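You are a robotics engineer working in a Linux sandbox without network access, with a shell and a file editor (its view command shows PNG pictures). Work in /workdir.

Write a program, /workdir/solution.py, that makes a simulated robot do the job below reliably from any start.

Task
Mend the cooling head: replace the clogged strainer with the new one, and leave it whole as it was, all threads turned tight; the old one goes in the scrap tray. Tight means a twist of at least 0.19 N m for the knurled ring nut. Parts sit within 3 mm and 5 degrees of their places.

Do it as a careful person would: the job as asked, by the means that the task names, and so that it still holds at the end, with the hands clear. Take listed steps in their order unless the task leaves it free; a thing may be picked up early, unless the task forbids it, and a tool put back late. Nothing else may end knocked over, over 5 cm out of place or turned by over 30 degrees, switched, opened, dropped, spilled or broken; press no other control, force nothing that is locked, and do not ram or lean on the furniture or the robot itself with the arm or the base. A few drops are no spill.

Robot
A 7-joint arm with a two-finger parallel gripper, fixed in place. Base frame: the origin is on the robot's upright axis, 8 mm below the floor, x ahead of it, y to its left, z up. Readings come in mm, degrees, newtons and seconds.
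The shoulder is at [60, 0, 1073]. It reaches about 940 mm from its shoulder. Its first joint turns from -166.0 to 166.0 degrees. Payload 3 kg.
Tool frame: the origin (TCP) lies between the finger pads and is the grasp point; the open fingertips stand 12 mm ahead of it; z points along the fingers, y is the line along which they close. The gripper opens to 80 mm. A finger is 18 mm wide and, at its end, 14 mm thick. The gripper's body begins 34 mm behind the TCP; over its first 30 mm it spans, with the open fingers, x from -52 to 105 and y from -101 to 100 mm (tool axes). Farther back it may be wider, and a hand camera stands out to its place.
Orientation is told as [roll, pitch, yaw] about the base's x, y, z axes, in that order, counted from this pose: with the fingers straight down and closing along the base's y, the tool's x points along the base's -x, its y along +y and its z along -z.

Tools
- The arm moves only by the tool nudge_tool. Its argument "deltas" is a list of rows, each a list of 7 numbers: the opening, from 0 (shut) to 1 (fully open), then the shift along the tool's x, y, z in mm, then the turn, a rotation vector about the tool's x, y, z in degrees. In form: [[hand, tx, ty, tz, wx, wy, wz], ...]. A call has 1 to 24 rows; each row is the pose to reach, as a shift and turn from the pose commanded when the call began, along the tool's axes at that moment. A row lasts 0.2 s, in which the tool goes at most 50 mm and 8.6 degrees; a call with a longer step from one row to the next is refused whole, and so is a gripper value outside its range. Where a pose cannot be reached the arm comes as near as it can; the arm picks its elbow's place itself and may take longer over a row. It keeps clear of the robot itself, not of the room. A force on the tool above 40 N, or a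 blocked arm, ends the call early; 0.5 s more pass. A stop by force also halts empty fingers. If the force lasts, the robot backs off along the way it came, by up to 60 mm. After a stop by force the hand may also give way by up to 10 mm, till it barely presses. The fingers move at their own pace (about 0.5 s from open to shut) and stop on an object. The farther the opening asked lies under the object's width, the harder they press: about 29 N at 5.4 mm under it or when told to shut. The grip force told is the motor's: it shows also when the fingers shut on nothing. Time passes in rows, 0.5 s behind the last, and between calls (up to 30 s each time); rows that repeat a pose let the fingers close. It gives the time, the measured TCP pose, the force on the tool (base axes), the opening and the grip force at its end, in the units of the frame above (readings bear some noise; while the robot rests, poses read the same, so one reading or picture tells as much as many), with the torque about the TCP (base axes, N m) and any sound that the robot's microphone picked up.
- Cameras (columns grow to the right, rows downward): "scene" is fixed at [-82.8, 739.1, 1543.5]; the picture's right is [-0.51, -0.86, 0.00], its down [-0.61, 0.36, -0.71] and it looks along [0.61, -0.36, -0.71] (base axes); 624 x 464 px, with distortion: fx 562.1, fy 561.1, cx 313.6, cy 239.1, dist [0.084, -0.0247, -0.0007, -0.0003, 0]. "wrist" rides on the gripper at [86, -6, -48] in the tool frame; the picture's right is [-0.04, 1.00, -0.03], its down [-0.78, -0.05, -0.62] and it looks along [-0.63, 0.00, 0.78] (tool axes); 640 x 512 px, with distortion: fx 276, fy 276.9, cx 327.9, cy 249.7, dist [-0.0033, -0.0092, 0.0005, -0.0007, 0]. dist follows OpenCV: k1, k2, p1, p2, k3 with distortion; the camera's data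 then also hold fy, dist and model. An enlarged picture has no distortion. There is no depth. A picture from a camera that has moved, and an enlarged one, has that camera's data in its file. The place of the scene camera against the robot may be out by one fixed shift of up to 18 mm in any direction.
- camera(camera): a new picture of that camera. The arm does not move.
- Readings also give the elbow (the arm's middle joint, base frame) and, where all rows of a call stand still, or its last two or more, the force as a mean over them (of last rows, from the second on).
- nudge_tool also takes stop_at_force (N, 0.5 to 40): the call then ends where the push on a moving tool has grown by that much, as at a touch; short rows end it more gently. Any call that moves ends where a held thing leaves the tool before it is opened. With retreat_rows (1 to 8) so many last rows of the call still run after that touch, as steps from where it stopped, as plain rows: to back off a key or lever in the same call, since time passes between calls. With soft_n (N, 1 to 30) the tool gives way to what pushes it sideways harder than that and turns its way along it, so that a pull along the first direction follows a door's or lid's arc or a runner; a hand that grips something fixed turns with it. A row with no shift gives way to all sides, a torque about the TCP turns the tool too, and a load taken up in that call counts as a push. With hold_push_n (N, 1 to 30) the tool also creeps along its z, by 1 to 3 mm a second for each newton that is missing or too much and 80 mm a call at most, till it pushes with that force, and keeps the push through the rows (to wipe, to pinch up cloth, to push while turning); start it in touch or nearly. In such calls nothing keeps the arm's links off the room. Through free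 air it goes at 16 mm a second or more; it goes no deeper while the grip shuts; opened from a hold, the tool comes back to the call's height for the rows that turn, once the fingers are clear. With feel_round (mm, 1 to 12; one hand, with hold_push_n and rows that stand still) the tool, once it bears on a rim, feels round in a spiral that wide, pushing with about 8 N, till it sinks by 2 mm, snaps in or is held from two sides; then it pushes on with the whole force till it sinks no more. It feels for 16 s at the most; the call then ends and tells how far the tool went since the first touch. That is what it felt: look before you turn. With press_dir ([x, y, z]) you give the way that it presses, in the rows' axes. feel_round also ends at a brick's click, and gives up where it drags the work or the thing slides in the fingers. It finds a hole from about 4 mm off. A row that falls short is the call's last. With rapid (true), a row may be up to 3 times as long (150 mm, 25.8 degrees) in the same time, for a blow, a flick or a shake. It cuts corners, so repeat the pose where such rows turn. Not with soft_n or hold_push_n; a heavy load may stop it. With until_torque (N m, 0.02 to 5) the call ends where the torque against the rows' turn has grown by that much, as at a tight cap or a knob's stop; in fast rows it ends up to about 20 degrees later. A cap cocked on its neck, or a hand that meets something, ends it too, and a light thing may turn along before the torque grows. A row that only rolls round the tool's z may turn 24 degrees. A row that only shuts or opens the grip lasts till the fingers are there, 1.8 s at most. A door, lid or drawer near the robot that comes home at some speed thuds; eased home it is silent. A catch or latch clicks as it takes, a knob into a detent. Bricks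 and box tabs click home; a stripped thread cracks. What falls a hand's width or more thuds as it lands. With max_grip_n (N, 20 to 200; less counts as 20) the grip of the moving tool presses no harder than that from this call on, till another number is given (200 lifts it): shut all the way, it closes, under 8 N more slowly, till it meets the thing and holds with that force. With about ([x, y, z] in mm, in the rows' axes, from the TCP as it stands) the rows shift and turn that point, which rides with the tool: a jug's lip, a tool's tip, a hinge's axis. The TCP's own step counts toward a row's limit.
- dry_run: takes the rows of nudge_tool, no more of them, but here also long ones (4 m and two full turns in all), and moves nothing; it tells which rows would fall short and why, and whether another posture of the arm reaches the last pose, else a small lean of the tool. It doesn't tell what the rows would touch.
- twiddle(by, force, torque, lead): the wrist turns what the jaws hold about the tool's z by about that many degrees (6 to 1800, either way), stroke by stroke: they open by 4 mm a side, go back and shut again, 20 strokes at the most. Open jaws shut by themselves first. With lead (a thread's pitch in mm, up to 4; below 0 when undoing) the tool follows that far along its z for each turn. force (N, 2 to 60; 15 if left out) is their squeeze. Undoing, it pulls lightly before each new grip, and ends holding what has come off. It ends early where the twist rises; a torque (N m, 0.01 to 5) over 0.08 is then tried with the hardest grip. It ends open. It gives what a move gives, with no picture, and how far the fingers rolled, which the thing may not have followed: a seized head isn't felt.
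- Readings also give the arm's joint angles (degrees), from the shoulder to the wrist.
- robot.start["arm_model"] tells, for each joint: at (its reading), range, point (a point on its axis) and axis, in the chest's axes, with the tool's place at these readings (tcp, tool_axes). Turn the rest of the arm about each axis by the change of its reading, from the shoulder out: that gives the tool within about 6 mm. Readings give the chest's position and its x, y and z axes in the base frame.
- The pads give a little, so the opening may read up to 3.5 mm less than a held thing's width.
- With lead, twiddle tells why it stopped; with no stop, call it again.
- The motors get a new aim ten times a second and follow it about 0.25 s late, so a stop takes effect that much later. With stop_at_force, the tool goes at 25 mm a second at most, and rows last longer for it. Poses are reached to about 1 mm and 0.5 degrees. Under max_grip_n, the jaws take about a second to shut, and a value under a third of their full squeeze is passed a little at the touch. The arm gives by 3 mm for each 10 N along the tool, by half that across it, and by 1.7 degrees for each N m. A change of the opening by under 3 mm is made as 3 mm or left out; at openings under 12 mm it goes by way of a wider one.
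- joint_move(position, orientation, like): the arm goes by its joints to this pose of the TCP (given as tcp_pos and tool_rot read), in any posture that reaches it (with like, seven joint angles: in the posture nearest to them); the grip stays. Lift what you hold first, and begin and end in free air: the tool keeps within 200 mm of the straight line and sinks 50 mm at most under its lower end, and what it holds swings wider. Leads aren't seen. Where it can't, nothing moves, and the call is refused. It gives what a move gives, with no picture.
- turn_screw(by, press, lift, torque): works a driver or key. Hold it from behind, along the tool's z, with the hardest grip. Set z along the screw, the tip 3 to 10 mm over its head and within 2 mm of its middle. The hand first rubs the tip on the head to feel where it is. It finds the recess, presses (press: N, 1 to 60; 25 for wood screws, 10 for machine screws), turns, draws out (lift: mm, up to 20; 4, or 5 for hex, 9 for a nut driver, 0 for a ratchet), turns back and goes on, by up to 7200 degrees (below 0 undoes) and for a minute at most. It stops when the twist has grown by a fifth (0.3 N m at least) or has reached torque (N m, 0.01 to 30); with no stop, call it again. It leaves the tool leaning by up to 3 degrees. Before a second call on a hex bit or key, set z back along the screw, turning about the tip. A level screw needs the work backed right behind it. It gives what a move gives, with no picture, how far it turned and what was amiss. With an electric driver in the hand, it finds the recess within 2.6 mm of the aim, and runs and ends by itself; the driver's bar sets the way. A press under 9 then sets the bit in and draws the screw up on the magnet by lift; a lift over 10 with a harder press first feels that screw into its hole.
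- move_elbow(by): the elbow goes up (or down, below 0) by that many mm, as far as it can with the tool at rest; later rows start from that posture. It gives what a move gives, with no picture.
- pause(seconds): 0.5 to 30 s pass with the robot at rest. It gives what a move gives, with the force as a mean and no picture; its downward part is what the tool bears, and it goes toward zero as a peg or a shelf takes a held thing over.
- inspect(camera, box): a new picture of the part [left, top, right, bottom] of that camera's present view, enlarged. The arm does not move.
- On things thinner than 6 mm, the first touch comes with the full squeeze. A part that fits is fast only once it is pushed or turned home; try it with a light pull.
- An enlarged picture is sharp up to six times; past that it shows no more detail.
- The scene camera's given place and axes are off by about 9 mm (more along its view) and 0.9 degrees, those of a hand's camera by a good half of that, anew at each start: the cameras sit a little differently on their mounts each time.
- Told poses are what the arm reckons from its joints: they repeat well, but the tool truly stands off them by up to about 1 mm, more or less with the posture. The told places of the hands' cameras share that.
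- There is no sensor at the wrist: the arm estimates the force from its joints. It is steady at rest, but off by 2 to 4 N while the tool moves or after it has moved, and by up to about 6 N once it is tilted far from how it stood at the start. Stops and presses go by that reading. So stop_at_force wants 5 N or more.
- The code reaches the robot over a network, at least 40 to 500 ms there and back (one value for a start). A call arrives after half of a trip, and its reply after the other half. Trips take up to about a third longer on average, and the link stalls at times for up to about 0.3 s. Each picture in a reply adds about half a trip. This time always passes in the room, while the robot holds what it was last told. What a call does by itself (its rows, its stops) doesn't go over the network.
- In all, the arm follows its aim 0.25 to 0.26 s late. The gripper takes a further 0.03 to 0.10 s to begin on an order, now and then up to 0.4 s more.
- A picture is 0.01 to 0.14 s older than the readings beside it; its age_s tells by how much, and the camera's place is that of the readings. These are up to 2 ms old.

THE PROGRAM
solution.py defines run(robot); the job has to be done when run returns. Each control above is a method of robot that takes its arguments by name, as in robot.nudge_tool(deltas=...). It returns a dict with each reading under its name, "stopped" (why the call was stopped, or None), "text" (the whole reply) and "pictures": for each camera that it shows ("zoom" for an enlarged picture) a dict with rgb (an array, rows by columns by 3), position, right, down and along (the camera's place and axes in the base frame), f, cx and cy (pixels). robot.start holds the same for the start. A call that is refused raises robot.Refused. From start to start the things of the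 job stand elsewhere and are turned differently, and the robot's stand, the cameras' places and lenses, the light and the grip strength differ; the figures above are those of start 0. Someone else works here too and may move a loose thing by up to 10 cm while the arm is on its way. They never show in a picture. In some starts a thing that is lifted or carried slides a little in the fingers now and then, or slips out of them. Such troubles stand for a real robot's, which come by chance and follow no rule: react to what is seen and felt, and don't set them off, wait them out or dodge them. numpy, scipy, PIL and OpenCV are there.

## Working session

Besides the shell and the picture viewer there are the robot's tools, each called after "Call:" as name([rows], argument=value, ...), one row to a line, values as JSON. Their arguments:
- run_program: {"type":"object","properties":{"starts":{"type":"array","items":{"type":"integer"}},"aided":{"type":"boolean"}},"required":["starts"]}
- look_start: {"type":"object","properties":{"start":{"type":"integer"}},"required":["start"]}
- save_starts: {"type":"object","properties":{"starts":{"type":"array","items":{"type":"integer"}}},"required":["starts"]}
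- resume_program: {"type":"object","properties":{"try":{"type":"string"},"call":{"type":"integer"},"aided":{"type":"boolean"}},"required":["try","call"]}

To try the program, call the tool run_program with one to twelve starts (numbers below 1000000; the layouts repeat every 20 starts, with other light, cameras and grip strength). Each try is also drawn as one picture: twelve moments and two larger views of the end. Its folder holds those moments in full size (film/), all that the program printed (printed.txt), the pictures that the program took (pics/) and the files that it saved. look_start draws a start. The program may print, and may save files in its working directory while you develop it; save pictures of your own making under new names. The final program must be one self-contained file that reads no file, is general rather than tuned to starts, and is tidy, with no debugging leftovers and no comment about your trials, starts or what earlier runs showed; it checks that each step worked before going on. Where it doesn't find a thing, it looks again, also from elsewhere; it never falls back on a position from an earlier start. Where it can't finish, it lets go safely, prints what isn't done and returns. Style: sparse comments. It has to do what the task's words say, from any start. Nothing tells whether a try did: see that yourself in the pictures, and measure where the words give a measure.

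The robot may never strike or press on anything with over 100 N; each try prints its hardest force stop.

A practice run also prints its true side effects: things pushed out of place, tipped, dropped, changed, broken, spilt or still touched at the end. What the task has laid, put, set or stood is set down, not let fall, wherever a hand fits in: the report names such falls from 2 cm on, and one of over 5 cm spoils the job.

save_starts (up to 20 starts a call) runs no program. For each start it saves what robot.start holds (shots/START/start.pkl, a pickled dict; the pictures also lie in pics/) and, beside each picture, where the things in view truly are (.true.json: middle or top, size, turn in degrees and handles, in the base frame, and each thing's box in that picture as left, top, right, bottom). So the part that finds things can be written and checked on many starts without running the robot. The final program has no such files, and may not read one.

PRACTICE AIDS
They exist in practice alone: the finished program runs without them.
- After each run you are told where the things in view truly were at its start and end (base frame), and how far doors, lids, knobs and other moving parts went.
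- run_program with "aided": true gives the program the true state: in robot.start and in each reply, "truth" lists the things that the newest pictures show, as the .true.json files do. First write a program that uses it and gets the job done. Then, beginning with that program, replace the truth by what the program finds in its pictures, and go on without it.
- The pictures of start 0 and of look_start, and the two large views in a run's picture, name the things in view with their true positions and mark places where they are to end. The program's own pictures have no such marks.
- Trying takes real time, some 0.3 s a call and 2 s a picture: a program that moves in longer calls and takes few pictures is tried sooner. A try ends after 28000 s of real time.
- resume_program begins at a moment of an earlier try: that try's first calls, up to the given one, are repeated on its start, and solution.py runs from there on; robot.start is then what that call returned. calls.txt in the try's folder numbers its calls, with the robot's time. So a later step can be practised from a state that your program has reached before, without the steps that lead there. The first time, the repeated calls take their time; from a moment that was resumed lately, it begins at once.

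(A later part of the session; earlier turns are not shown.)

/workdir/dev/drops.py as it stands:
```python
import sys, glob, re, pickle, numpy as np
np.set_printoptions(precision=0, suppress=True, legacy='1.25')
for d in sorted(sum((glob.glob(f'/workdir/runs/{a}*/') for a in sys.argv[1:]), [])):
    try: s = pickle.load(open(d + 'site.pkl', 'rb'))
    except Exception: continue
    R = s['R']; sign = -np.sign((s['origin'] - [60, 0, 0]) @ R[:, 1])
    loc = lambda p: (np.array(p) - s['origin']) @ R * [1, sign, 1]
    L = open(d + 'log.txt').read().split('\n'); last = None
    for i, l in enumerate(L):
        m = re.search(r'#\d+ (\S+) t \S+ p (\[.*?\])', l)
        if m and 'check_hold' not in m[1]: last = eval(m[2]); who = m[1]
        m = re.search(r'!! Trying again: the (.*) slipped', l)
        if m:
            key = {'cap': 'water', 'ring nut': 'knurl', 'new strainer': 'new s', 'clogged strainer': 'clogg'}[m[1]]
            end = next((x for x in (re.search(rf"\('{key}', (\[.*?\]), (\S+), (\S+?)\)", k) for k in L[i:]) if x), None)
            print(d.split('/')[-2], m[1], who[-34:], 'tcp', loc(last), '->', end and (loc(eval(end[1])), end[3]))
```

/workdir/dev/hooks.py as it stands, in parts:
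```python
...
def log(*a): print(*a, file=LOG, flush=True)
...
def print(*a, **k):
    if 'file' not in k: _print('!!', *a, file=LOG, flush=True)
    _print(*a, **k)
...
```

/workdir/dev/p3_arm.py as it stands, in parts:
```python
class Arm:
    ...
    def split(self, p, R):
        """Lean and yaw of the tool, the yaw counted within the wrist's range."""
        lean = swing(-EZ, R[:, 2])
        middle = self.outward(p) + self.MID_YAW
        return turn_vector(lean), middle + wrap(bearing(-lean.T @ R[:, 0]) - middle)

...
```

```bash
cd /workdir/dev && sed -n 401,800p p4_job.py; cat hooks.py inject.py lg
```

```text
        raise Failed(f"the {part.name} was not found")

    @staticmethod
    def plumb(body, slack):
        """Take a nearly upright body as upright; a strainer is the same either way up."""
        if body.shape is STRAINER and body.tilt > 90:
            body = body.flipped()
        up = EZ if body.tilt < 90 else -EZ
        return body.moved(R=swing(body.axis, up)) if angle_between(body.axis, up) < slack else body

    def look_at(self, part):
        """The part's pose from close by, or None if it is not there."""
        body = part.body
        view = self.arm.zoom(body.centre, max(body.radius, body.height / 2) + 20)
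        others = self.neighbours(part, body.centre)
        score, seen = match_level(view, body, others)
        for ways in ([body.R], *attitudes(part.shape)):
            if score > (SURE if len(ways) < 3 else 0.7):
                break
            guesses = [body.moved(R=R @ body.R.T) for R in ways]
            rival = match_part(view, guesses, 16, others)
            if rival[0] > score + 0.05:
                score, seen = rival
        return self.plumb(seen, 2) if score > FOUND else None

    def locate(self, part):
        """Hover over the part and measure it. Gives the pose to take it with, if there is one."""
        misses = []
        if part.fell and not self.on_neck(part):
            self.seek(part)
        for _ in range(8):
            options = self.grasps(part)
            grasp = self.choose(options, part)
            pose = grasp or self.choose([(cost, p + 50 * EZ, R) for cost, p, R in options], part)
            expected, seen = part.body, None
            if pose:
                self.travel(pose[0] + self.HOVER * EZ, pose[1])
                if abs(self.arm.gap() - self.opening(part, pose[1])) > 2:
                    self.arm.jaws(self.opening(part, pose[1]))
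                seen = self.look_at(part)
            if seen is None:
                self.seek(part, misses[1:])
                misses.append(expected.centre)
                continue
            part.body = seen
            if norm(seen.centre - expected.centre) < 8 and angle_between(seen.axis, expected.axis) < 4:
                return grasp and (grasp[0] + seen.centre - expected.centre, grasp[1])
        raise Failed(f"the {part.name} could not be made out")

    def on_neck(self, part):
        return norm((part.body.centre - self.site.neck)[:2]) < 12

    def off_head(self, part):
        return part.body.bottom() < self.site.bench + 16 or not self.site.over_head(part.body.centre, 0)

    def in_tray(self, part):
        return self.tray.margin(part.body.centre) > 6 and part.body.bottom() < self.site.bench + 14

    def seated(self, part, spin=2.5):
        body, seat = part.body, self.site.seat(part)
        off = body.p - seat.p
        turned = part is self.cap and abs(wrap(body.yaw - seat.yaw, 180)) > spin
        return norm(off[:2]) < 2.6 and abs(off[2]) < (7.5 if part is self.nut else 3) and body.tilt < 4 and not turned

    # Handling the parts

    def opening(self, part, R):
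        """The opening that leaves the fingers clear of the part, with the tool turned to R."""
        return (self.arm.gap() if self.held else np.ptp(part.body.rims() @ R[:, 1])) + 11

    def grasps(self, part):
        """Ways to take the part; best is square across its axis, coming from its top."""
        body, size = part.body, self.site.size
        rims, tips = body.rims(), hand_boxes(0)[:1]
        upright = abs(body.tilt - 90) > 72
        lean = swing(EZ, body.axis * np.sign(body.axis[2])) if upright else np.eye(3)
        ways = [body, body.flipped()] if body.shape is STRAINER and not upright else [body]
        options = []
        for skew, pitch in grid(range(-180, 180, 15), span(44, 4)):
            yaw = skew + (self.site.facing if upright else bearing(body.axis))
            R = lean @ pointing_down(yaw) @ turn(EY, pitch)
            across = rims @ R[:, 1]
            cost = self.turn_cost(yaw) + 0.1 * abs(pitch) + (0 if upright else 3 * abs(wrap(skew, 90)))
            cost += 150 * sum(np.trace(R.T @ tried) > 2.95 for tried in part.tried)
            for way in ways:
                p = way.p + way.axis * (part.hold * size - 9) - 9 * max(-R[:, 2] @ way.axis, 0) * R[:, 2]
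                p += ((across.min() + across.max()) / 2 - p @ R[:, 1]) * R[:, 1]
                p[2] = max(p[2], rims[:, 2].min() + 1.5 + lowest(tips, R))
                axis = way.axis @ R
                options.append((cost + 4 * angle_between(axis, -EZ) + 12 * least_lean(axis), p, R))
                if not upright:
                    options.append((options[-1][0] + 100, at_height(p, body.centre[2] + 9), R))
        return options

    def grip(self, part):
        arm, body, width = self.arm, part.body, part.width * self.site.size
        breadth = np.ptp(body.rims() @ arm.R[:, 1])
        self.least_gap = min(width, breadth) - 5
        arm.jaws(0)
        if arm.gap() > breadth + 4:
            arm.jaws(0)
        if not self.least_gap < arm.gap() < breadth + 4:
            arm.jaws(self.opening(part, arm.R))
            raise Retry(f"the fingers missed the {part.name}")
        if arm.gap() < width + 3 < breadth:
            body = body.moved(R=swing(body.axis, body.axis - body.axis @ arm.R[:, 1] * arm.R[:, 1]))
        part.body = body.flipped() if part.shape is STRAINER and body.axis @ arm.R[:, 2] > 0 else body
        self.held, self.held_at = part, arm.pose()

    def release(self):
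        part, opening = self.held, self.opening(self.held, self.arm.R)
        part.body = self.plumb(part.body.carried(self.held_at, self.arm.pose()), 3)
        self.held, part.fell = None, False
        for _ in range(3):
            self.arm.jaws(opening)
            if self.arm.gap() > opening - 4:
                return
        raise Failed("the fingers do not open")

    def in_hand(self, R):
        """The held part about the TCP if the tool is turned to R."""
        return self.held.body.carried(self.held_at, (np.zeros(3), R))

    def look_in_hand(self):
        """Measure how the part sits in the fingers. True if it is straight and well held."""
        part, (p, R) = self.held, self.arm.pose()
        expected = part.body.carried(self.held_at, (p, R))
        score, body = match_held(self.arm.zoom(expected.centre, 34), expected)
        if score < LIKELY:
            body = expected
        part.body, self.held_at = body.moved((p - body.centre) @ R[:, 1] * R[:, 1]), (p, R)
        tips = (p - body.p) @ body.axis - lowest(hand_boxes(0)[:1], body.R.T @ R)
        well_held = -4 < tips + 12 - part.hold * self.site.size < 9
        return score > LIKELY and angle_between(body.axis, -R[:, 2]) < 17 and well_held

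    def pick(self, part, p, R):
        if part is self.nut and self.seated(part):
            self.unscrew()
        else:
            part.tried.append(R)
            self.go(at_height(p, self.arm.p[2] - 8), R)
            self.go(p, stop_at_force=9)
            self.grip(part)
            part.tried.clear()
        rise = self.cruise() - self.arm.p[2] - 15 if self.on_neck(part) else 25
        self.go(self.arm.p + max(rise, 10) * EZ, step=5, stop_at_force=16)

    def set_down(self, p, R):
        self.travel(p + 22 * EZ, R)
        if not self.touch_down(p - 10 * EZ, 7):
            raise Retry(f"nothing was felt under the {self.held.name}")
        self.release()

    def park(self, part):
        """Set the held part on free bench: upright if the hand allows it, else lying ready for a better grip."""
        site = self.site
        spots = site.cells[::5, ::5].reshape(-1, 3)
        spots = spots[(site.room(spots) > part.body.radius) & (self.tray.margin(spots) < -40)]
        costs = 0.1 * norm(spots - site.origin) + np.maximum(48 - site.room(spots), 0)
        costs += sum(np.maximum(90 - norm(spots - body.centre), 0) for body in self.others(part))
        order = np.argsort(costs)[:120]
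        spots, costs = spots[order], costs[order]
        pitches = wrap(upright_pitch(self.in_hand(np.eye(3)).axis), 2) + span(60, 2)
        rights_itself = np.degrees(np.arctan2(2 * part.body.radius, part.body.height)) - 6
        options = []
        for yaw, pitch in grid(site.facing + np.arange(-180, 180, 30), pitches):
            R = pointing_down(yaw) @ turn(EY, pitch)
            body = self.in_hand(R)
            foot = at_height(body.centre, body.bottom())
            if lowest(hand_boxes(0)[2:], R) > -foot[2] - 3.5:
                continue
            if body.tilt < rights_itself:
                posture = 6 * body.tilt
            else:
                posture = 400 + 6 * max(abs(body.tilt - 93), 6) + abs(pitch) - 60 * site.away(spots) @ body.axis
            options += [(cost, spot - foot, R) for cost, spot in zip(costs + posture + self.turn_cost(yaw), spots)]
        pose = self.choose(options, part)
        if not pose:
            raise Failed(f"there is no room to put the {part.name} down")
        p, R = pose
        self.travel(at_height(p, site.bench + self.LOW), R)
        known = [*self.others(part), part.body.carried(self.held_at, self.arm.pose())]
        if not site.look_again(self.arm.look(), at_height(p, site.bench), known):
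            raise Retry(f"the place meant for the {part.name} is no longer free")
        self.set_down(p, R)

    def scrap(self, part):
        site = self.site
        for _ in range(4):
            options = []
            for x, y, yaw in grid(span(24, 12), span(24, 12), site.facing + np.arange(-180, 180, 15)):
                R = pointing_down(yaw)
                body = self.in_hand(R)
                p = self.tray.centre + self.tray.R @ [x, y, Tray.FLOOR] - at_height(body.centre, body.bottom())
                options.append((0.5 * np.hypot(x, y) + self.turn_cost(yaw), p, R))
            pose = self.choose(options, part)
            if not pose:
                raise Failed("the hand cannot get into the scrap tray")
            self.travel(at_height(pose[0], site.bench + self.LOW + 15), pose[1])
            tray = Tray.find(self.arm.look(), site.bench, self.tray.centre)
            if tray and norm(tray.centre - self.tray.centre) < 10:
                return self.set_down(*pose)
            if tray:
                self.tray = tray
            else:
                self.seek_tray()
        raise Retry("the scrap tray is not where it was")

    def seating(self, part, yaw):
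        """The tool's pose that has the held part on its seat, at about this yaw."""
        R = pointing_down(yaw)
        if self.in_hand(R).tilt > 1.2:
            R = swing(self.in_hand(R).axis, EZ) @ R
        if part is self.cap:
            R = turn(EZ, wrap(self.site.cap_yaw - self.in_hand(R).yaw, 180)) @ R
        return self.site.seat(part).p - self.in_hand(R).p, R

    def mount(self, part):
        """Lower the held part onto the neck; where it catches, lift it and aim a little differently."""
        arm = self.arm
        poses = [self.seating(part, self.site.facing + yaw) for yaw in (0, 90, 180, -90)]
        turned = [part is self.cap and abs(wrap(self.in_hand(R).yaw - self.site.cap_yaw)) > 90 for _, R in poses]
        pose = self.choose([(self.turn_cost(arm.split(p, R)[1]) + 100 * round_about, p + 10 * EZ, R)
                            for (p, R), round_about in zip(poses, turned)], part)
        if not pose:
            raise Failed(f"the hand cannot bring the {part.name} to the neck")
        yaw, entry = arm.split(*pose)[1], self.cruise() - 6
        self.travel(at_height(pose[0], entry + 6), pose[1])
        for aside in ((0, 0), (0, 0), (1.5, 0), (-1.5, 0), (0, 1.5), (0, -1.5)):
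            if not self.look_in_hand():
                break
            p, R = self.seating(part, yaw)
            p = p + R @ [*aside, 0]
            self.go(at_height(p, entry), R)
            self.touch_down(p - 6 * EZ, 12)
            if arm.pose()[0][2] - p[2] < (7 if part is self.nut else 2.8):
                return self.release()
            self.go(at_height(arm.p, entry + 6), step=5, stop_at_force=20)
        self.park(part)

    def bring(self, part, deliver, arrived):
        """Take the part and deliver it until a look shows that it has arrived, and not by a fall."""
        for _ in range(12):
            try:
                if not self.held:
                    grasp = self.locate(part)
                    if arrived(part) and not (part.fell and grasp and deliver != self.park):
                        return
                    if not grasp:
                        raise Failed(f"the hand cannot get at the {part.name}")
                    self.pick(part, *grasp)
                straight = self.look_in_hand()
                (deliver if straight or part is self.old else self.park)(part)
            except Retry as trouble:
                print(f"Trying again: {trouble}.")
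                self.arm.move(at_height(self.arm.p, max(self.arm.p[2], self.cruise())), step=10, stop_at_force=25)
        raise Failed(f"the {part.name} could not be brought to its place")

    # The thread

    def turn_hand_to(self, yaw):
        by = self.arm.split(self.arm.p, self.arm.R)[1] - self.arm.outward(self.site.neck) - yaw
        if abs(by) > 1 and not self.arm.roll(by):
            raise Retry("the hand was stopped as it turned")

    def grip_nut(self, yaw):
        """Take the nut on the neck, with the hand at this yaw from outward."""
        arm, site = self.arm, self.site
        p = at_height(site.neck, self.nut.body.p[2] + self.nut.hold * site.size)
        R = pointing_down(arm.outward(site.neck) + yaw)
        self.turn_hand_to(yaw)
        if arm.p[2] > p[2] + 50:
            self.go(p + 48 * EZ, R)
        self.go(p, R, stop_at_force=12)
        self.grip(self.nut)

    def unscrew(self):
        """Undo the nut stroke by stroke until it follows a light pull."""
        arm = self.arm
        for _ in range(14):
            self.grip_nut(-68)
            arm.roll(-self.STROKE, step=18)
            self.check_hold()
            level = arm.p + self.PITCH * self.STROKE / 360 * EZ
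            self.go(level + 4 * EZ, step=2)
            if arm.pose()[0][2] > level[2] + 2.6:
                return
            self.go(level)
            self.release()
        raise Failed("the ring nut does not come off")

    def pull_up(self):
        """Turn on in small steps, reading the twist at rest. True once the nut holds against it."""
        twists = []
        for _ in range(20):
            self.arm.roll(1.8)
            twists.append(self.arm.twist())
            if twists[-1] > 0.6 or sum(twists[-2:]) > 2 * 0.45:
                return True
            if len(twists) > 6 and np.mean(twists[-4:]) < 0.08:
                return False
        return np.mean(twists[-8:]) > 0.32

    def tighten(self):
        arm, lowest_foot = self.arm, self.site.seat(self.nut).p[2]
        for _ in range(14):
            self.nut.body = self.nut.body.moved(max(lowest_foot - self.nut.body.p[2], 0) * EZ)
            self.grip_nut(178)
            self.go(arm.p - 1.6 * EZ)
            free = all(arm.roll(self.STROKE / 2, step=5, until_torque=0.25) and arm.twist() < 0.25 for _ in range(2))
            tight = not free and self.pull_up()
            self.check_hold()
            self.release()
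            if tight:
                return True
        return False

    def close_up(self):
        """Tighten the nut. True if it has come down all the way and the cap stands as it did."""
        site = self.site
        for _ in range(3):
            try:
                tight = self.tighten()
                self.go(at_height(self.arm.p, self.cruise()), step=20)
                down = tight and self.feel_nut(site.seat(self.cap), 9) < 1.5
                self.locate(self.cap)
                return down and self.seated(self.cap, spin=4.2)
            except Retry as trouble:
                print(f"Trying again: {trouble}.")
                if self.held:
                    self.release()
                self.bring(self.nut, self.mount, self.seated)
        return False

    # The job

    def look_round(self):
        for _ in range(3):
            try:
                return self.survey()
            except Retry as trouble:
                print(f"Trying again: {trouble}.")
                self.arm.move(at_height(self.arm.p, self.arm.robot.start["tcp_pos"][2]))
        raise Failed("the head could not be measured")

    def put_together(self):
        for attempt in range(3):
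            if attempt:
                self.bring(self.nut, self.park, self.off_head)
            self.bring(self.cap, self.mount, self.seated)
            self.bring(self.nut, self.mount, self.seated)
            if self.close_up():
                return
        raise Failed("the head does not close as it should")

    def steps(self):
        return [("find the head and the parts", self.look_round),
                ("take the ring nut off", lambda: self.bring(self.nut, self.park, self.off_head)),
                ("take the cap off", lambda: self.bring(self.cap, self.park, self.off_head)),
                ("put the clogged strainer in the tray", lambda: self.bring(self.old, self.scrap, self.in_tray)),
                ("fit the new strainer", lambda: self.bring(self.new, self.mount, self.seated)),
                ("refit the cap and tighten the ring nut", self.put_together)]

    def stand_clear(self):
        """Put down whatever is still held and lift the hand away."""
        arm = self.arm
        if self.held:
            try:
                self.park(self.held)
            except (Retry, Failed):
                arm.move(at_height(arm.p, self.site.bench + 12), step=2, stop_at_force=8)
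                arm.jaws(min(arm.gap() + 15, 80))
        if self.site:
            arm.move(at_height(arm.p, max(arm.p[2], self.cruise())), step=20)
            arm.move(at_height(self.site.neck, arm.p[2]))
            arm.move(*self.lookout(self.site.origin, (-120, 0, 330), 0))


def run(robot):
    job = Job(robot)
    steps = job.steps()
    try:
        while steps:
            steps[0][1]()
            steps.pop(0)
        print("Done: the new strainer is in, the head is closed and tight, the old strainer is in the tray.")
    except (Failed, robot.Refused) as trouble:
        print(f"Stopped: {trouble}. Not done: {'; '.join(name for name, _ in steps)}.")
    job.stand_clear()


# ---- development hooks
import pickle, time, traceback
np.set_printoptions(precision=2, suppress=True, linewidth=200, legacy='1.25')
LOG = open('log.txt', 'w'); TAG = ['']
def log(*a): print(*a, file=LOG, flush=True)
class Spy:
    def __init__(s, robot): s.r = robot; s.start = robot.start; s.last = robot.start; s.n = 0; s.calls = 0; s.truth = {}
    def __getattr__(s, name):
        def call(**kw):
            r = getattr(s.r, name)(**kw); s.calls += 1
            who = '/'.join(f.name for f in traceback.extract_stack()[:-1] if f.name not in ('run', '<module>', '_run_code', '_run_module_as_main', 'send', 'go', 'wrapped', '<lambda>', '<listcomp>', '<genexpr>', 'move', 'look_round', 'survey', 'put_together'))
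            for t in r.get('truth') or []: s.truth[t['name']] = t
            if name in ('camera', 'inspect'):
                s.n += 1; d = dict(r['pictures']['zoom' if name == 'inspect' else kw['camera']])
                d['png'] = cv2.imencode('.png', d.pop('rgb'))[1]; d['truth'] = r.get('truth'); d['camera'] = kw['camera']; d['who'] = who; d['mount'] = s.job.arm.mount.copy()
                d['state'] = {k: v for k, v in s.last.items() if k not in ('pictures', 'text', 'truth')}
                pickle.dump(d, open(f'pic_{s.n:02d}_{TAG[0] or name}.pkl', 'wb'))
                log(f'  #{s.calls} pic', s.n, who, [(t['name'][:5], t['centre'], t['yaw'], t['tilt']) for t in r.get('truth') or [] if 'ring nut' in t['name'] or 'water cap' in t['name'] or 'strainer' in t['name']])
            elif name == 'dry_run':
                log(f'  #{s.calls} dry', r['text'][:200].replace('\n', ' '))
            else:
                s.last = l = r
                extra = [x[:150] for x in l['text'].split('\n') if x.split(':')[0] not in ('time','tcp_pos','tool_rot','contact_force','wrist_torque','finger_gap','grasp_force','joint angles','elbow','chest position','chest axes','mean force',"joints allow a turn about the tool's z of")]
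                log(f'  #{s.calls}', who, 't', l['time'], 'p', l['tcp_pos'], 'rot', l['tool_rot'], 'F', l['contact_force'], 'Tz', l['wrist_torque'][2], 'gap', l['finger_gap'], l['grasp_force'], 'q7', l['joint angles'][6], extra or '')
            return r
        return call
def _show(r):
    if isinstance(r, Body): return f'<{r.centre} bot {r.bottom():.1f} tilt {r.tilt:.1f} yaw {r.yaw:.1f} s {r.size:.3f}>'
    if isinstance(r, Tray): return f'<tray {r.centre} {r.half}>'
    if isinstance(r, np.ndarray) and r.shape == (3, 3): return str(Rotation.from_matrix(r @ TOOL_DOWN).as_euler('xyz', degrees=True).round(1))
    if isinstance(r, tuple): return ' '.join(map(_show, r))
    if isinstance(r, float): return f'{r:.2f}'
    return str(r)
def _trace(f):
    def wrapped(*a, **k):
        t = time.process_time(); r = f(*a, **k); log('>', f.__name__, _show(r), f'({time.process_time() - t:.1f}s)'); return r
    return wrapped
for _n in ('match_level', 'match_part', 'match_held', 'calibrate'): globals()[_n] = _trace(globals()[_n])
for _n in ('choose', 'spot_head', 'feel_nut', 'measure_head', 'look_in_hand', 'seated', 'pull_up', 'close_up', 'in_tray', 'off_head'): setattr(Job, _n, _trace(getattr(Job, _n)))
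Site.look_again = _trace(Site.look_again); Tray.find = staticmethod(_trace(Tray.find)); Arm.twist = _trace(Arm.twist)
_print = print
def print(*a, **k):
    if 'file' not in k: _print('!!', *a, file=LOG, flush=True)
    _print(*a, **k)
_run = run; _init = Job.__init__
def _job_init(self, robot):
    robot.job = self; _init(self, robot)
Job.__init__ = _job_init
def run(robot):
    global SPY
    SPY = Spy(robot); SPY.Refused = robot.Refused
    try: _run(SPY)
    except Exception: log(traceback.format_exc()); raise
    finally:
        log('cpu', time.process_time())
        s = SPY.job.site
        if s: pickle.dump({k: v for k, v in s.__dict__.items() if k not in ('socket', 'first_view')}, open('site.pkl', 'wb'))

# ---- development: injected drops
_rng = None
_send = Arm.send
DROPS = {}
def _send_drop(self, rows, p, R, **limits):
    global _rng
    job = SPY.job
    if _rng is None: _rng = np.random.default_rng(int(abs(sum(SPY.start['tcp_pos']) * 1000 + SPY.start['pictures']['wrist']['f'] * 1000)) + SEED)
    part = job.held
    d = norm(p - self.p)
    if part and d > 20 and limits.get('stop_at_force', 99) > 12 and DROPS.get(part.name, 0) < 1 and _rng.random() < PROB:
        DROPS[part.name] = DROPS.get(part.name, 0) + 1
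        k = int(_rng.integers(0, len(rows)))
        rows = [list(r) for r in (rows + [rows[-1]] * 2)[:k + 3]]
        for r in rows[k:]: r[0] = min(1.0, (self.gap() + 14) / 80)
        log('!! INJECT', part.name, 'row', k, 'from', self.p, 'to', p)
        self.robot.nudge_tool(deltas=rows[:24])
        self.state = self.robot.nudge_tool(deltas=[[0, 0, 0, 0, 0, 0, 0]] * 3)
        if self.gap() > job.least_gap: DROPS[part.name] -= 1
        self.p, self.R = self.pose()
        return False
    return _send(self, rows, p, R, **limits)
Arm.send = _send_drop
SEED, PROB = 0, 0.0
#!/bin/bash
# lg RUN [grep args]
r=$1; shift; f=/workdir/runs/$r/log.txt
if [ $# = 0 ]; then cat $f; else grep -E "$@" $f; fi | sed -E "s/np\.float64//g; s/'//g; s/\.0([],)])/\1/g; s/, / /g; s/ +/ /g; s/bring\///; s/ Tz [-0-9.]+//; s/ q7 [-0-9.]+//; s/ s [01]\.[0-9]+>/>/" | cut -c1-${W:-230}
```

```bash
cd /workdir/dev && W=200 ./lg 017_start19 '^>|^!!|cpu' | grep -v twist | head -120; python3 drops.py 017
```

```text
> spot_head <[712.78 154.84 819.64] bot 791.9 tilt 0.0 yaw 120.9> (1.1s)
> spot_head <[710.84 147.05 815.64] bot 787.9 tilt 0.0 yaw 119.8> (1.0s)
> calibrate <[709.85 146.88 827.03] bot 800.2 tilt 0.0 yaw 120.3> [ 2.5 3.95 2.41 -0.05 -0.33 -0.55] (2.4s)
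> feel_nut -9.87 (0.0s)
> measure_head <[709.85 146.88 817.17] bot 790.4 tilt 0.0 yaw 120.3> (3.7s)
> find <tray [714.75 2.48 724.08] [56.17 49.77]> (0.0s)
> match_part 0.63 <[812.23 -41.69 746.33] bot 731.2 tilt 1.1 yaw -2.9> (0.9s)
> match_part 0.19 <[652.14 310.53 720.82] bot 704.5 tilt 9.1 yaw 0.2> (0.8s)
> match_part 0.53 <[822.62 -48.22 732.73] bot 720.6 tilt 95.7 yaw -178.7> (1.4s)
> match_part 0.38 <[644.91 294.28 746.06] bot 733.7 tilt 83.6 yaw 37.5> (2.3s)
> match_part 0.29 <[787.93 -26.72 781.11] bot 764.4 tilt 12.6 yaw 138.3> (3.5s)
> match_part 0.37 <[644.53 290.88 752.26] bot 738.2 tilt 74.8 yaw 26.9> (7.3s)
> match_part 0.19 <[696.83 87.08 758.64] bot 742.6 tilt 7.4 yaw 1.5> (1.1s)
> match_part 0.30 <[868.09 537.98 751.96] bot 735.8 tilt 7.8 yaw 4.8> (0.9s)
> match_part 0.79 <[815.98 -45.3 744.69] bot 729.7 tilt 0.4 yaw -10.2> (0.5s)
> choose [709.81 146.94 808.29] [ 0. 0. 30.3] (0.0s)
> match_level 0.82 <[709.58 146.71 797.84] bot 790.4 tilt 0.0 yaw 114.3> (0.2s)
> off_head False (0.0s)
> seated True (0.0s)
> match_held 0.85 <[709.17 146.74 858.91] bot 851.3 tilt 0.3 yaw -125.2> (0.2s)
> look_in_hand True (0.2s)
> choose [619.01 96.39 741.93] [ 0. -0.1 30.3] (0.3s)
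> look_again True (0.1s)
> choose [620.31 96.98 741.66] [ 0. 0. 30.3] (0.0s)
> match_level 0.79 <[620.06 96.81 731.21] bot 723.7 tilt 0.0 yaw 79.6> (0.1s)
> off_head True (0.0s)
> choose [709.85 146.88 821.62] [ 0. 0. 30.3] (0.0s)
> match_level 0.90 <[710.06 146.68 817.17] bot 795.7 tilt 0.0 yaw 120.5> (0.3s)
> off_head False (0.0s)
> match_held 0.80 <[709.4 146.62 839.27] bot 817.7 tilt 0.4 yaw 120.2> (0.2s)
> look_in_hand True (0.3s)
> choose [519.97 286.95 750.36] [ 0. -0.5 30.3] (0.3s)
> look_again True (0.1s)
> choose [519.87 286.73 749.72] [ 0. 0. 30.3] (0.0s)
> match_level 0.75 <[519.84 286.94 745.27] bot 723.8 tilt 0.0 yaw 120.2> (0.2s)
> match_part 0.75 <[519.69 286.83 745.47] bot 724.0 tilt 0.3 yaw 120.4> (1.2s)
> off_head True (0.0s)
> choose [709.77 147.01 811.47] [ 0. 0. 30.3] (0.0s)
> match_level 0.87 <[709.59 146.72 798.53] bot 783.6 tilt 0.0 yaw 116.3> (0.1s)
> in_tray False (0.0s)
> match_held 0.85 <[709.66 147.43 812.62] bot 797.6 tilt 0.4 yaw 119.7> (0.2s)
> look_in_hand True (0.2s)
> choose [714.46 2.18 756.34] [ 0. 0. 45.3] (0.0s)
> find <tray [717.85 4.66 724.08] [59.05 49.54]> (0.0s)
> choose [714.91 2.35 755.56] [ 0. 0. 45.3] (0.0s)
> match_level 0.89 <[715.14 2.51 742.62] bot 727.7 tilt 0.0 yaw 134.9> (0.1s)
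> in_tray True (0.0s)
> choose [818.29 -46.07 752.02] [0. 0. 0.3] (0.0s)
> match_level 0.88 <[818.71 -46.34 739.09] bot 724.2 tilt 0.0 yaw -17.2> (0.1s)
> seated False (0.0s)
> match_held 0.86 <[819.71 -46.66 763.81] bot 748.8 tilt 0.3 yaw -17.1> (0.2s)
> look_in_hand True (0.2s)
> choose [708.87 146.41 821.82] [ 0. 0. 30.3] (0.0s)
> match_held 0.87 <[709.25 147.1 827.49] bot 812.5 tilt 0.5 yaw 11.5> (0.2s)
> look_in_hand True (0.2s)
> choose [710.7 147.18 810.63] [ 0. 0. 30.3] (0.0s)
> match_level 0.89 <[710.92 147.3 797.69] bot 782.8 tilt 0.0 yaw 12.1> (0.1s)
> seated True (0.0s)
> choose [519.84 286.94 749.72] [ 0. 0. 30.3] (0.0s)
> match_level 0.73 <[519.8 287.04 745.27] bot 723.8 tilt 0.0 yaw 120.2> (0.2s)
> match_part 0.73 <[519.66 286.95 745.44] bot 723.9 tilt 0.3 yaw 120.4> (1.0s)
> seated False (0.0s)
> match_held 0.83 <[520.41 286.87 769.25] bot 747.7 tilt 0.4 yaw 120.2> (0.3s)
> look_in_hand True (0.3s)
> choose [709.58 146.8 832.22] [ 0. 0. 30.6] (0.0s)
> match_held 0.81 <[710.05 147.26 854.11] bot 832.5 tilt 0.5 yaw 120.2> (0.3s)
> look_in_hand True (0.3s)
> choose [710.66 146.81 821.26] [ 0. 0. 30.3] (0.0s)
> match_level 0.90 <[709.72 146.74 816.81] bot 795.4 tilt 0.0 yaw 120.3> (0.3s)
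> seated True (0.0s)
> choose [620.07 96.8 741.66] [ 0. 0. 30.3] (0.0s)
> match_level 0.79 <[619.78 96.64 731.21] bot 723.7 tilt 0.0 yaw 79.0> (0.1s)
> seated False (0.0s)
> seated False (0.0s)
> match_held 0.88 <[620.19 96.62 756.92] bot 749.3 tilt 0.4 yaw 67.9> (0.3s)
> look_in_hand True (0.3s)
> choose [709.96 146.94 817.82] [ 0. 0. 30.3] (0.0s)
> match_held 0.87 <[710.68 148.23 873.86] bot 866.3 tilt 0.3 yaw 67.8> (0.3s)
> look_in_hand True (0.3s)
> choose [709.45 146.33 811.81] [ 0. 0. 30.3] (0.0s)
> match_level 0.77 <[710.47 147.14 801.36] bot 793.9 tilt 0.0 yaw 67.9> (0.2s)
> match_part 0.42 <[709. 146.32 803.32] bot 795.7 tilt 0.5 yaw 61.9> (1.0s)
> match_part 0.63 <[711.3 148.99 797.83] bot 788.6 tilt 4.5 yaw -0.6> (1.1s)
> seated True (0.0s)
> pull_up True (0.0s)
> feel_nut 0.50 (0.0s)
> choose [709.72 146.74 821.26] [ 0. 0. 30.3] (0.1s)
> match_level 0.85 <[710.17 147.33 816.81] bot 795.4 tilt 0.0 yaw 115.6> (0.2s)
> seated False (0.0s)
> close_up False (0.6s)
> choose [709.78 147.38 808.61] [ 0. 0. 30.3] (0.0s)
> match_level 0.85 <[709.52 146.61 798.16] bot 790.7 tilt 0.0 yaw 117.4> (0.2s)
> off_head False (0.0s)
> seated True (0.0s)
> match_held 0.88 <[708.53 146.65 858.46] bot 850.9 tilt 0.3 yaw -122.3> (0.2s)
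> look_in_hand True (0.3s)
> choose [619.21 96.51 742.12] [ 0. -0.1 30.3] (0.3s)
> look_again True (0.1s)
> choose [619.96 96.95 741.71] [ 0. 0. 30.3] (0.0s)
> match_level 0.80 <[619.61 96.86 731.26] bot 723.8 tilt 0.0 yaw 87.2> (0.1s)
> off_head True (0.0s)
> choose [710.17 147.33 821.26] [ 0. 0. 30.3] (0.0s)
> match_level 0.86 <[709.95 147.09 816.81] bot 795.4 tilt 0.0 yaw 112.7> (0.3s)
> seated False (0.0s)
> match_held 0.85 <[709.67 147.11 838.45] bot 816.9 tilt 0.3 yaw 115.5> (0.2s)
> look_in_hand True (0.3s)
> choose [709.6 146.69 831.72] [ 0. 0. 35.1] (0.0s)
> match_held 0.82 <[709.98 147.03 854.31] bot 832.8 tilt 0.4 yaw 120.4> (0.2s)
> look_in_hand True (0.3s)
> choose [710.67 147.22 821.06] [ 0. 0. 30.3] (0.0s)
> match_level 0.88 <[710.28 147.14 816.61] bot 795.2 tilt 0.0 yaw 120.3> (0.3s)
> seated True (0.0s)
> choose [619.63 96.84 741.71] [ 0. 0. 30.3] (0.0s)
> match_level 0.79 <[619.62 96.97 731.26] bot 723.8 tilt 0.0 yaw 84.0> (0.1s)
> seated False (0.0s)
> seated False (0.0s)
> match_held 0.88 <[620.18 97.48 755.84] bot 748.3 tilt 0.3 yaw 84.4> (0.2s)
> look_in_hand True (0.3s)
> choose [709.31 146.57 818.09] [ 0. 0. 30.3] (0.0s)
> match_held 0.86 <[709.97 147.41 873.47] bot 865.9 tilt 0.3 yaw 84.5> (0.2s)
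017_start13 new strainer bring/mount/travel tcp [ 88.   0. 122.] -> (array([114.,  -9.,  16.]), '0')
017_start5 cap bring/park/travel tcp [  0.   0. 139.] -> (array([ 3., -1., 97.]), '0')
```

```bash
cd /workdir/dev && cat > capyaw.py <<'EOF'
import sys,re,glob,ast
for d in sorted(sum([glob.glob(f'/workdir/runs/{p}_*') for p in sys.argv[1:]],[])):
    try: L=open(d+'/log.txt').read().split('\n')
    except: continue
    seq=[]
    for l in L:
        m=re.match(r'\s+#(\d+) pic (\d+) (\S*) (\[.*)',l)
        if m:
            for t in ast.literal_eval(m.group(4)):
                if t[0].startswith('water'):
                    who=m.group(3)
                    if not seq or abs(seq[-1][1]-t[2])>0.15: seq.append((int(m.group(1)),t[2],who.split('/')[0]+'/'+who.split('/')[-2] if '/' in who else who))
    print(d.split('/')[-1], ' '.join(f'{y}({w[:5]})' for n,y,w in seq))
EOF
python3 capyaw.py 012 013 017; W=200 ./lg 017_start19 'tighten' | head -60
```

```text
012_start0 -57.0(find_) -56.0(bring)
012_start15 -47.0(find_) -46.0(bring) -47.0(bring)
012_start17 -42.0(find_) -41.0(bring) -42.0(bring)
012_start22 -32.0(find_) -31.0(bring)
013_start1 -46.0(find_) -57.0(bring)
013_start10 -54.0(find_) -84.0(bring) -55.0(bring) -54.0(bring)
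013_start11 -42.0(find_)
013_start13 -127.0(find_)
013_start14 -42.0(find_) -72.0(bring) -41.0(bring)
013_start16 -48.0(find_) -49.0(bring)
013_start18 -47.0(find_) -46.0(bring)
013_start2 -32.0(find_) -33.0(bring) -32.0(bring) -31.0(bring)
013_start4 -41.0(find_) -42.0(bring)
013_start5 0.0(find_)
013_start7 -52.0(find_) -82.0(bring) -83.0(bring) -52.0(bring) -53.0(bring)
013_start8 -42.0(find_)
017_start13 -127.0(find_)
017_start19 -60.0(find_) -64.0(bring) -65.0(bring) -59.0(bring) -60.0(bring)
017_start5 0.0(find_) 2.0(bring) 5.0(bring) 0.0(bring)
 #229 close_up/tighten/grip_nut/turn_hand_to/roll t 358.6 p [709.4 146.1 871] rot [0.2 -0.1 -169.1] F [-0.3 -0.1 -0.1] gap 57.9 0.0 
 #230 close_up/tighten/grip_nut t 359.5 p [709.7 147.1 860.5] rot [0.2 0 -169.5] F [-0.9 0.1 0.5] gap 57.9 0.0 
 #231 close_up/tighten/grip_nut t 362.1 p [710.3 147 811.3] rot [0.2 -0.1 -169.5] F [0.4 -0.6 0.3] gap 57.9 0.1 
 #232 close_up/tighten/grip_nut/grip/jaws t 363.8 p [710.2 146.8 811.3] rot [0.2 -0.1 -169.4] F [0.2 -0.9 0.5] gap 46.6 35.4 
 #233 close_up/tighten t 364.6 p [710.2 146.8 811.3] rot [0.2 -0.1 -169.4] F [-0.8 -1.1 2.7] gap 46.6 35.8 
 #234 close_up/tighten/roll t 370.1 p [709.6 146.1 811] rot [0.2 0 70.5] F [-1.1 -2.2 4.3] gap 46.6 35.8 
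 #235 close_up/tighten/roll t 376.8 p [709.6 146.9 810.4] rot [0.1 -0.1 -49.5] F [1.1 -1.6 0.8] gap 46.6 36.0 
 #236 close_up/tighten/release/jaws t 378.5 p [709.6 146.9 810.4] rot [0.1 -0.1 -49.5] F [0.3 -1.4 -0.2] gap 57.6 0.0 
 #237 close_up/tighten/grip_nut/turn_hand_to/roll t 381.4 p [709.6 146.5 810.3] rot [0 0.1 -168.7] F [0.2 -0.7 -1.1] gap 57.6 0.1 
 #238 close_up/tighten/grip_nut t 382.3 p [709.6 146.6 810.2] rot [-0.1 0.1 -169.3] F [-0.4 -0.1 -0.7] gap 57.6 0.0 
 #239 close_up/tighten/grip_nut/grip/jaws t 383.9 p [710 146.7 810.4] rot [-0.1 0.1 -169.3] F [-0.5 -0.5 -0.7] gap 46.6 36.1 
 #240 close_up/tighten t 384.9 p [710 146.7 810.4] rot [-0.1 0.1 -169.3] F [-1.3 -0.6 1.7] gap 46.6 36.1 
 #241 close_up/tighten/roll t 390.3 p [709.7 146.4 810] rot [-0.1 0.1 70.4] F [-2.5 -2.3 4.4] gap 46.6 36.0 
 #242 close_up/tighten/roll t 396.6 p [709.8 146.9 809.7] rot [0 0.1 -49.5] F [-0.9 -0.2 3.6] gap 46.6 36.2 
 #243 close_up/tighten/release/jaws t 398.3 p [709.6 146.8 808.8] rot [0 0.1 -49.5] F [-0.1 0.2 1.1] gap 57.6 0.1 
 #244 close_up/tighten/grip_nut/turn_hand_to/roll t 401.2 p [709.7 147.1 808.4] rot [0.1 -0.4 -168.8] F [-0.1 -1 -0.5] gap 57.6 0.1 
 #245 close_up/tighten/grip_nut t 402.1 p [710 146.9 810.3] rot [0.1 -0.4 -169.3] F [-0.4 -0.4 -0.3] gap 57.6 0.0 
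 #246 close_up/tighten/grip_nut/grip/jaws t 403.8 p [709.9 146.7 810.1] rot [0.3 0 -169.4] F [-0.8 -0.4 0.3] gap 46.6 35.9 
 #247 close_up/tighten t 404.6 p [709.9 146.7 810.1] rot [0.3 0 -169.4] F [-1.1 -0.8 2.7] gap 46.6 35.8 
 #248 close_up/tighten/roll t 414.1 p [709.7 146.8 809.7] rot [0.1 0.2 70.6] F [-2.4 -3 3.1] gap 46.5 35.5 
 #249 close_up/tighten/roll t 419.6 p [709.9 146.5 809.3] rot [-0.1 0.2 -49.7] F [-2.6 -2.8 3.7] gap 46.4 35.4 
 #250 close_up/tighten/release/jaws t 422.1 p [709.9 146.5 809.3] rot [0 0.2 -49.7] F [-0.9 -0.5 -0.2] gap 57.4 0.1 
 #251 close_up/tighten/grip_nut/turn_hand_to/roll t 425.0 p [710.1 147 808] rot [0.3 0.1 -168.9] F [-0.3 -0.2 0.3] gap 57.4 0.1 
 #252 close_up/tighten/grip_nut t 425.9 p [710.3 146.8 809.3] rot [0.3 0.1 -169.4] F [-0.1 -0.2 0.4] gap 57.4 0.0 
 #253 close_up/tighten/grip_nut/grip/jaws t 427.6 p [710.3 146.8 809.1] rot [-0.3 -0.1 -169.4] F [-0.3 -0.8 -0.3] gap 46.4 35.9 
 #254 close_up/tighten t 428.5 p [710.3 146.8 809.1] rot [-0.3 -0.1 -169.4] F [-1.9 -1.4 3.7] gap 46.4 36.0 
 #255 close_up/tighten/roll t 434.0 p [709.2 146 808.7] rot [-0.1 0.1 70.5] F [-2.4 -3 3.3] gap 46.4 35.0 
 #256 close_up/tighten/roll t 439.4 p [709.3 147.1 808.6] rot [-0.3 0.2 -49.4] F [-4.2 -1.9 3.6] gap 46.4 35.8 
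 #257 close_up/tighten/release/jaws t 441.6 p [709.3 147.1 808.6] rot [-0.3 0.1 -49.4] F [-0.6 -1.4 0.2] gap 57.3 0.1 
 #258 close_up/tighten/grip_nut/turn_hand_to/roll t 444.6 p [710.2 147.3 807.3] rot [0.2 -0.1 -169.2] F [-0.1 0.4 -1.2] gap 57.3 0.0 
 #259 close_up/tighten/grip_nut t 445.5 p [710.2 147.1 808.6] rot [0.1 -0.1 -169.5] F [-0.2 -0.2 -0.7] gap 57.3 0.1 
 #260 close_up/tighten/grip_nut/grip/jaws t 447.1 p [710.1 146.8 808.5] rot [-0.2 0.1 -169.5] F [-0.6 0.4 -0.9] gap 46.4 35.7 
 #261 close_up/tighten t 448.0 p [710.1 146.8 808.5] rot [-0.3 0.1 -169.5] F [-1.2 0.4 1.6] gap 46.4 35.9 
 #262 close_up/tighten/roll t 451.6 p [710.1 146.6 808.3] rot [-0.4 0.1 158.2] F [0.9 -0.1 0.8] gap 46.2 36.1 [stopped in row 7: the torque grew by the amount asked; the commanded pose is now the meas
 #263 close_up/tighten/pull_up/roll t 452.5 p [710.1 146.6 808.3] rot [-0.4 0.1 156.4] F [0.6 -1.2 -0.3] gap 46.2 36.3 
 #264 close_up/tighten/pull_up/roll t 453.4 p [710.1 146.6 808.3] rot [-0.3 0.1 154.6] F [0.7 -1.4 0.6] gap 46.2 36.1 
 #265 close_up/tighten/pull_up/roll t 454.3 p [710.1 146.6 808.3] rot [-0.3 0.1 153.1] F [-0.1 -0.8 0.5] gap 46.2 36.0 
 #266 close_up/tighten/pull_up/roll t 455.2 p [710.1 146.6 808.3] rot [-0.3 0.1 151.3] F [1 0.7 0.4] gap 46.2 36.0 
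 #267 close_up/tighten/pull_up/roll t 456.1 p [710.1 146.6 808.3] rot [-0.3 0.1 149.4] F [0.6 -0.4 0.7] gap 46.2 35.7 
 #268 close_up/tighten/pull_up/roll t 457.0 p [710.1 146.6 808.3] rot [-0.3 0.1 147.6] F [1.1 -0.1 -0.2] gap 46.2 35.6 
 #269 close_up/tighten/pull_up/roll t 457.9 p [710 146.4 808.3] rot [-0.3 0.1 145.8] F [1.4 0.4 0.2] gap 46.2 36.0 
 #270 close_up/tighten/pull_up/roll t 458.9 p [710 146.4 808.3] rot [-0.3 0.1 144.1] F [0.8 -0.4 0.1] gap 46.2 35.8 
 #271 close_up/tighten/pull_up/roll t 459.8 p [710 146.4 808.3] rot [-0.3 0.1 142.4] F [-0.3 -1.5 0.4] gap 46.2 36.4 
 #272 close_up/tighten/pull_up/roll t 460.6 p [710 146.4 808.3] rot [-0.3 0.1 140.7] F [1.1 -1.1 0] gap 46.2 35.7 
 #273 close_up/tighten/pull_up/roll t 461.6 p [710 146.4 808.3] rot [-0.3 0.1 139.1] F [-0.4 -0.4 0.2] gap 46.2 36.3 
 #274 close_up/tighten/pull_up/roll t 462.4 p [710 146.4 808.3] rot [-0.3 0.1 137.2] F [-0.5 -0.4 0.1] gap 46.2 36.5 
 #275 close_up/tighten/pull_up/roll t 463.3 p [710 146.4 808.3] rot [-0.3 0.1 135.4] F [-0.3 0 0.5] gap 46.2 35.7 
 #276 close_up/tighten/pull_up/roll t 464.2 p [710 146.4 808.3] rot [-0.3 0.1 133.6] F [-0.4 -0.6 0] gap 46.2 35.8 
 #277 close_up/tighten/pull_up/roll t 465.1 p [710 146.4 808.3] rot [-0.3 0.1 131.9] F [0 -0.3 -0.2] gap 46.2 36.0 
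 #278 close_up/tighten/pull_up/roll t 466.0 p [709.9 146.4 808.2] rot [-0.3 0.1 130.1] F [-0.7 0.3 -0.8] gap 46.2 35.9 
 #279 close_up/tighten/pull_up/roll t 466.9 p [709.9 146.4 808.2] rot [-0.3 0.1 128.4] F [-0.7 0.5 -0.7] gap 46.2 35.8 
 #280 close_up/tighten/pull_up/roll t 467.8 p [709.9 146.4 808.2] rot [-0.3 0.1 127.1] F [-0.6 -0.1 -0.1] gap 46.2 36.2 
 #281 close_up/tighten/release/jaws t 469.6 p [709.9 146.4 808.3] rot [-0.3 0.1 125.6] F [-1.4 -1 -0.3] gap 57.1 0.0 
 #401 close_up/tighten/grip_nut/turn_hand_to/roll t 655.5 p [709.9 147.1 871.2] rot [0 -0.3 -168.9] F [-0.2 -1.2 -0.5] gap 57.1 0.1 
 #402 close_up/tighten/grip_nut t 656.4 p [710.2 147.2 859.6] rot [0 -0.3 -169.4] F [-0.9 -1 1] gap 57.1 0.1 
 #403 close_up/tighten/grip_nut t 659.0 p [709.5 146.8 811.6] rot [-0.1 -0.4 -169.4] F [-0.4 -1.2 0.2] gap 57.1 0.0 
 #404 close_up/tighten/grip_nut/grip/jaws t 660.7 p [709.6 147 811.7] rot [0 -0.1 -169.4] F [-0.3 -1.2 -0.2] gap 47.2 36.1 
 #405 close_up/tighten t 661.6 p [709.6 147 811.7] rot [0 -0.1 -169.4] F [-0.9 -1.4 2.1] gap 47.2 35.4 
 #406 close_up/tighten/roll t 667.1 p [709.5 146.9 811.3] rot [0 -0.2 70.8] F [-1 -0.1 3.9] gap 47.2 35.5 
 #407 close_up/tighten/roll t 672.6 p [709.8 146.6 811] rot [0.1 0.1 -49.6] F [-0.2 -1.2 3.8] gap 47.2 35.6 
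```

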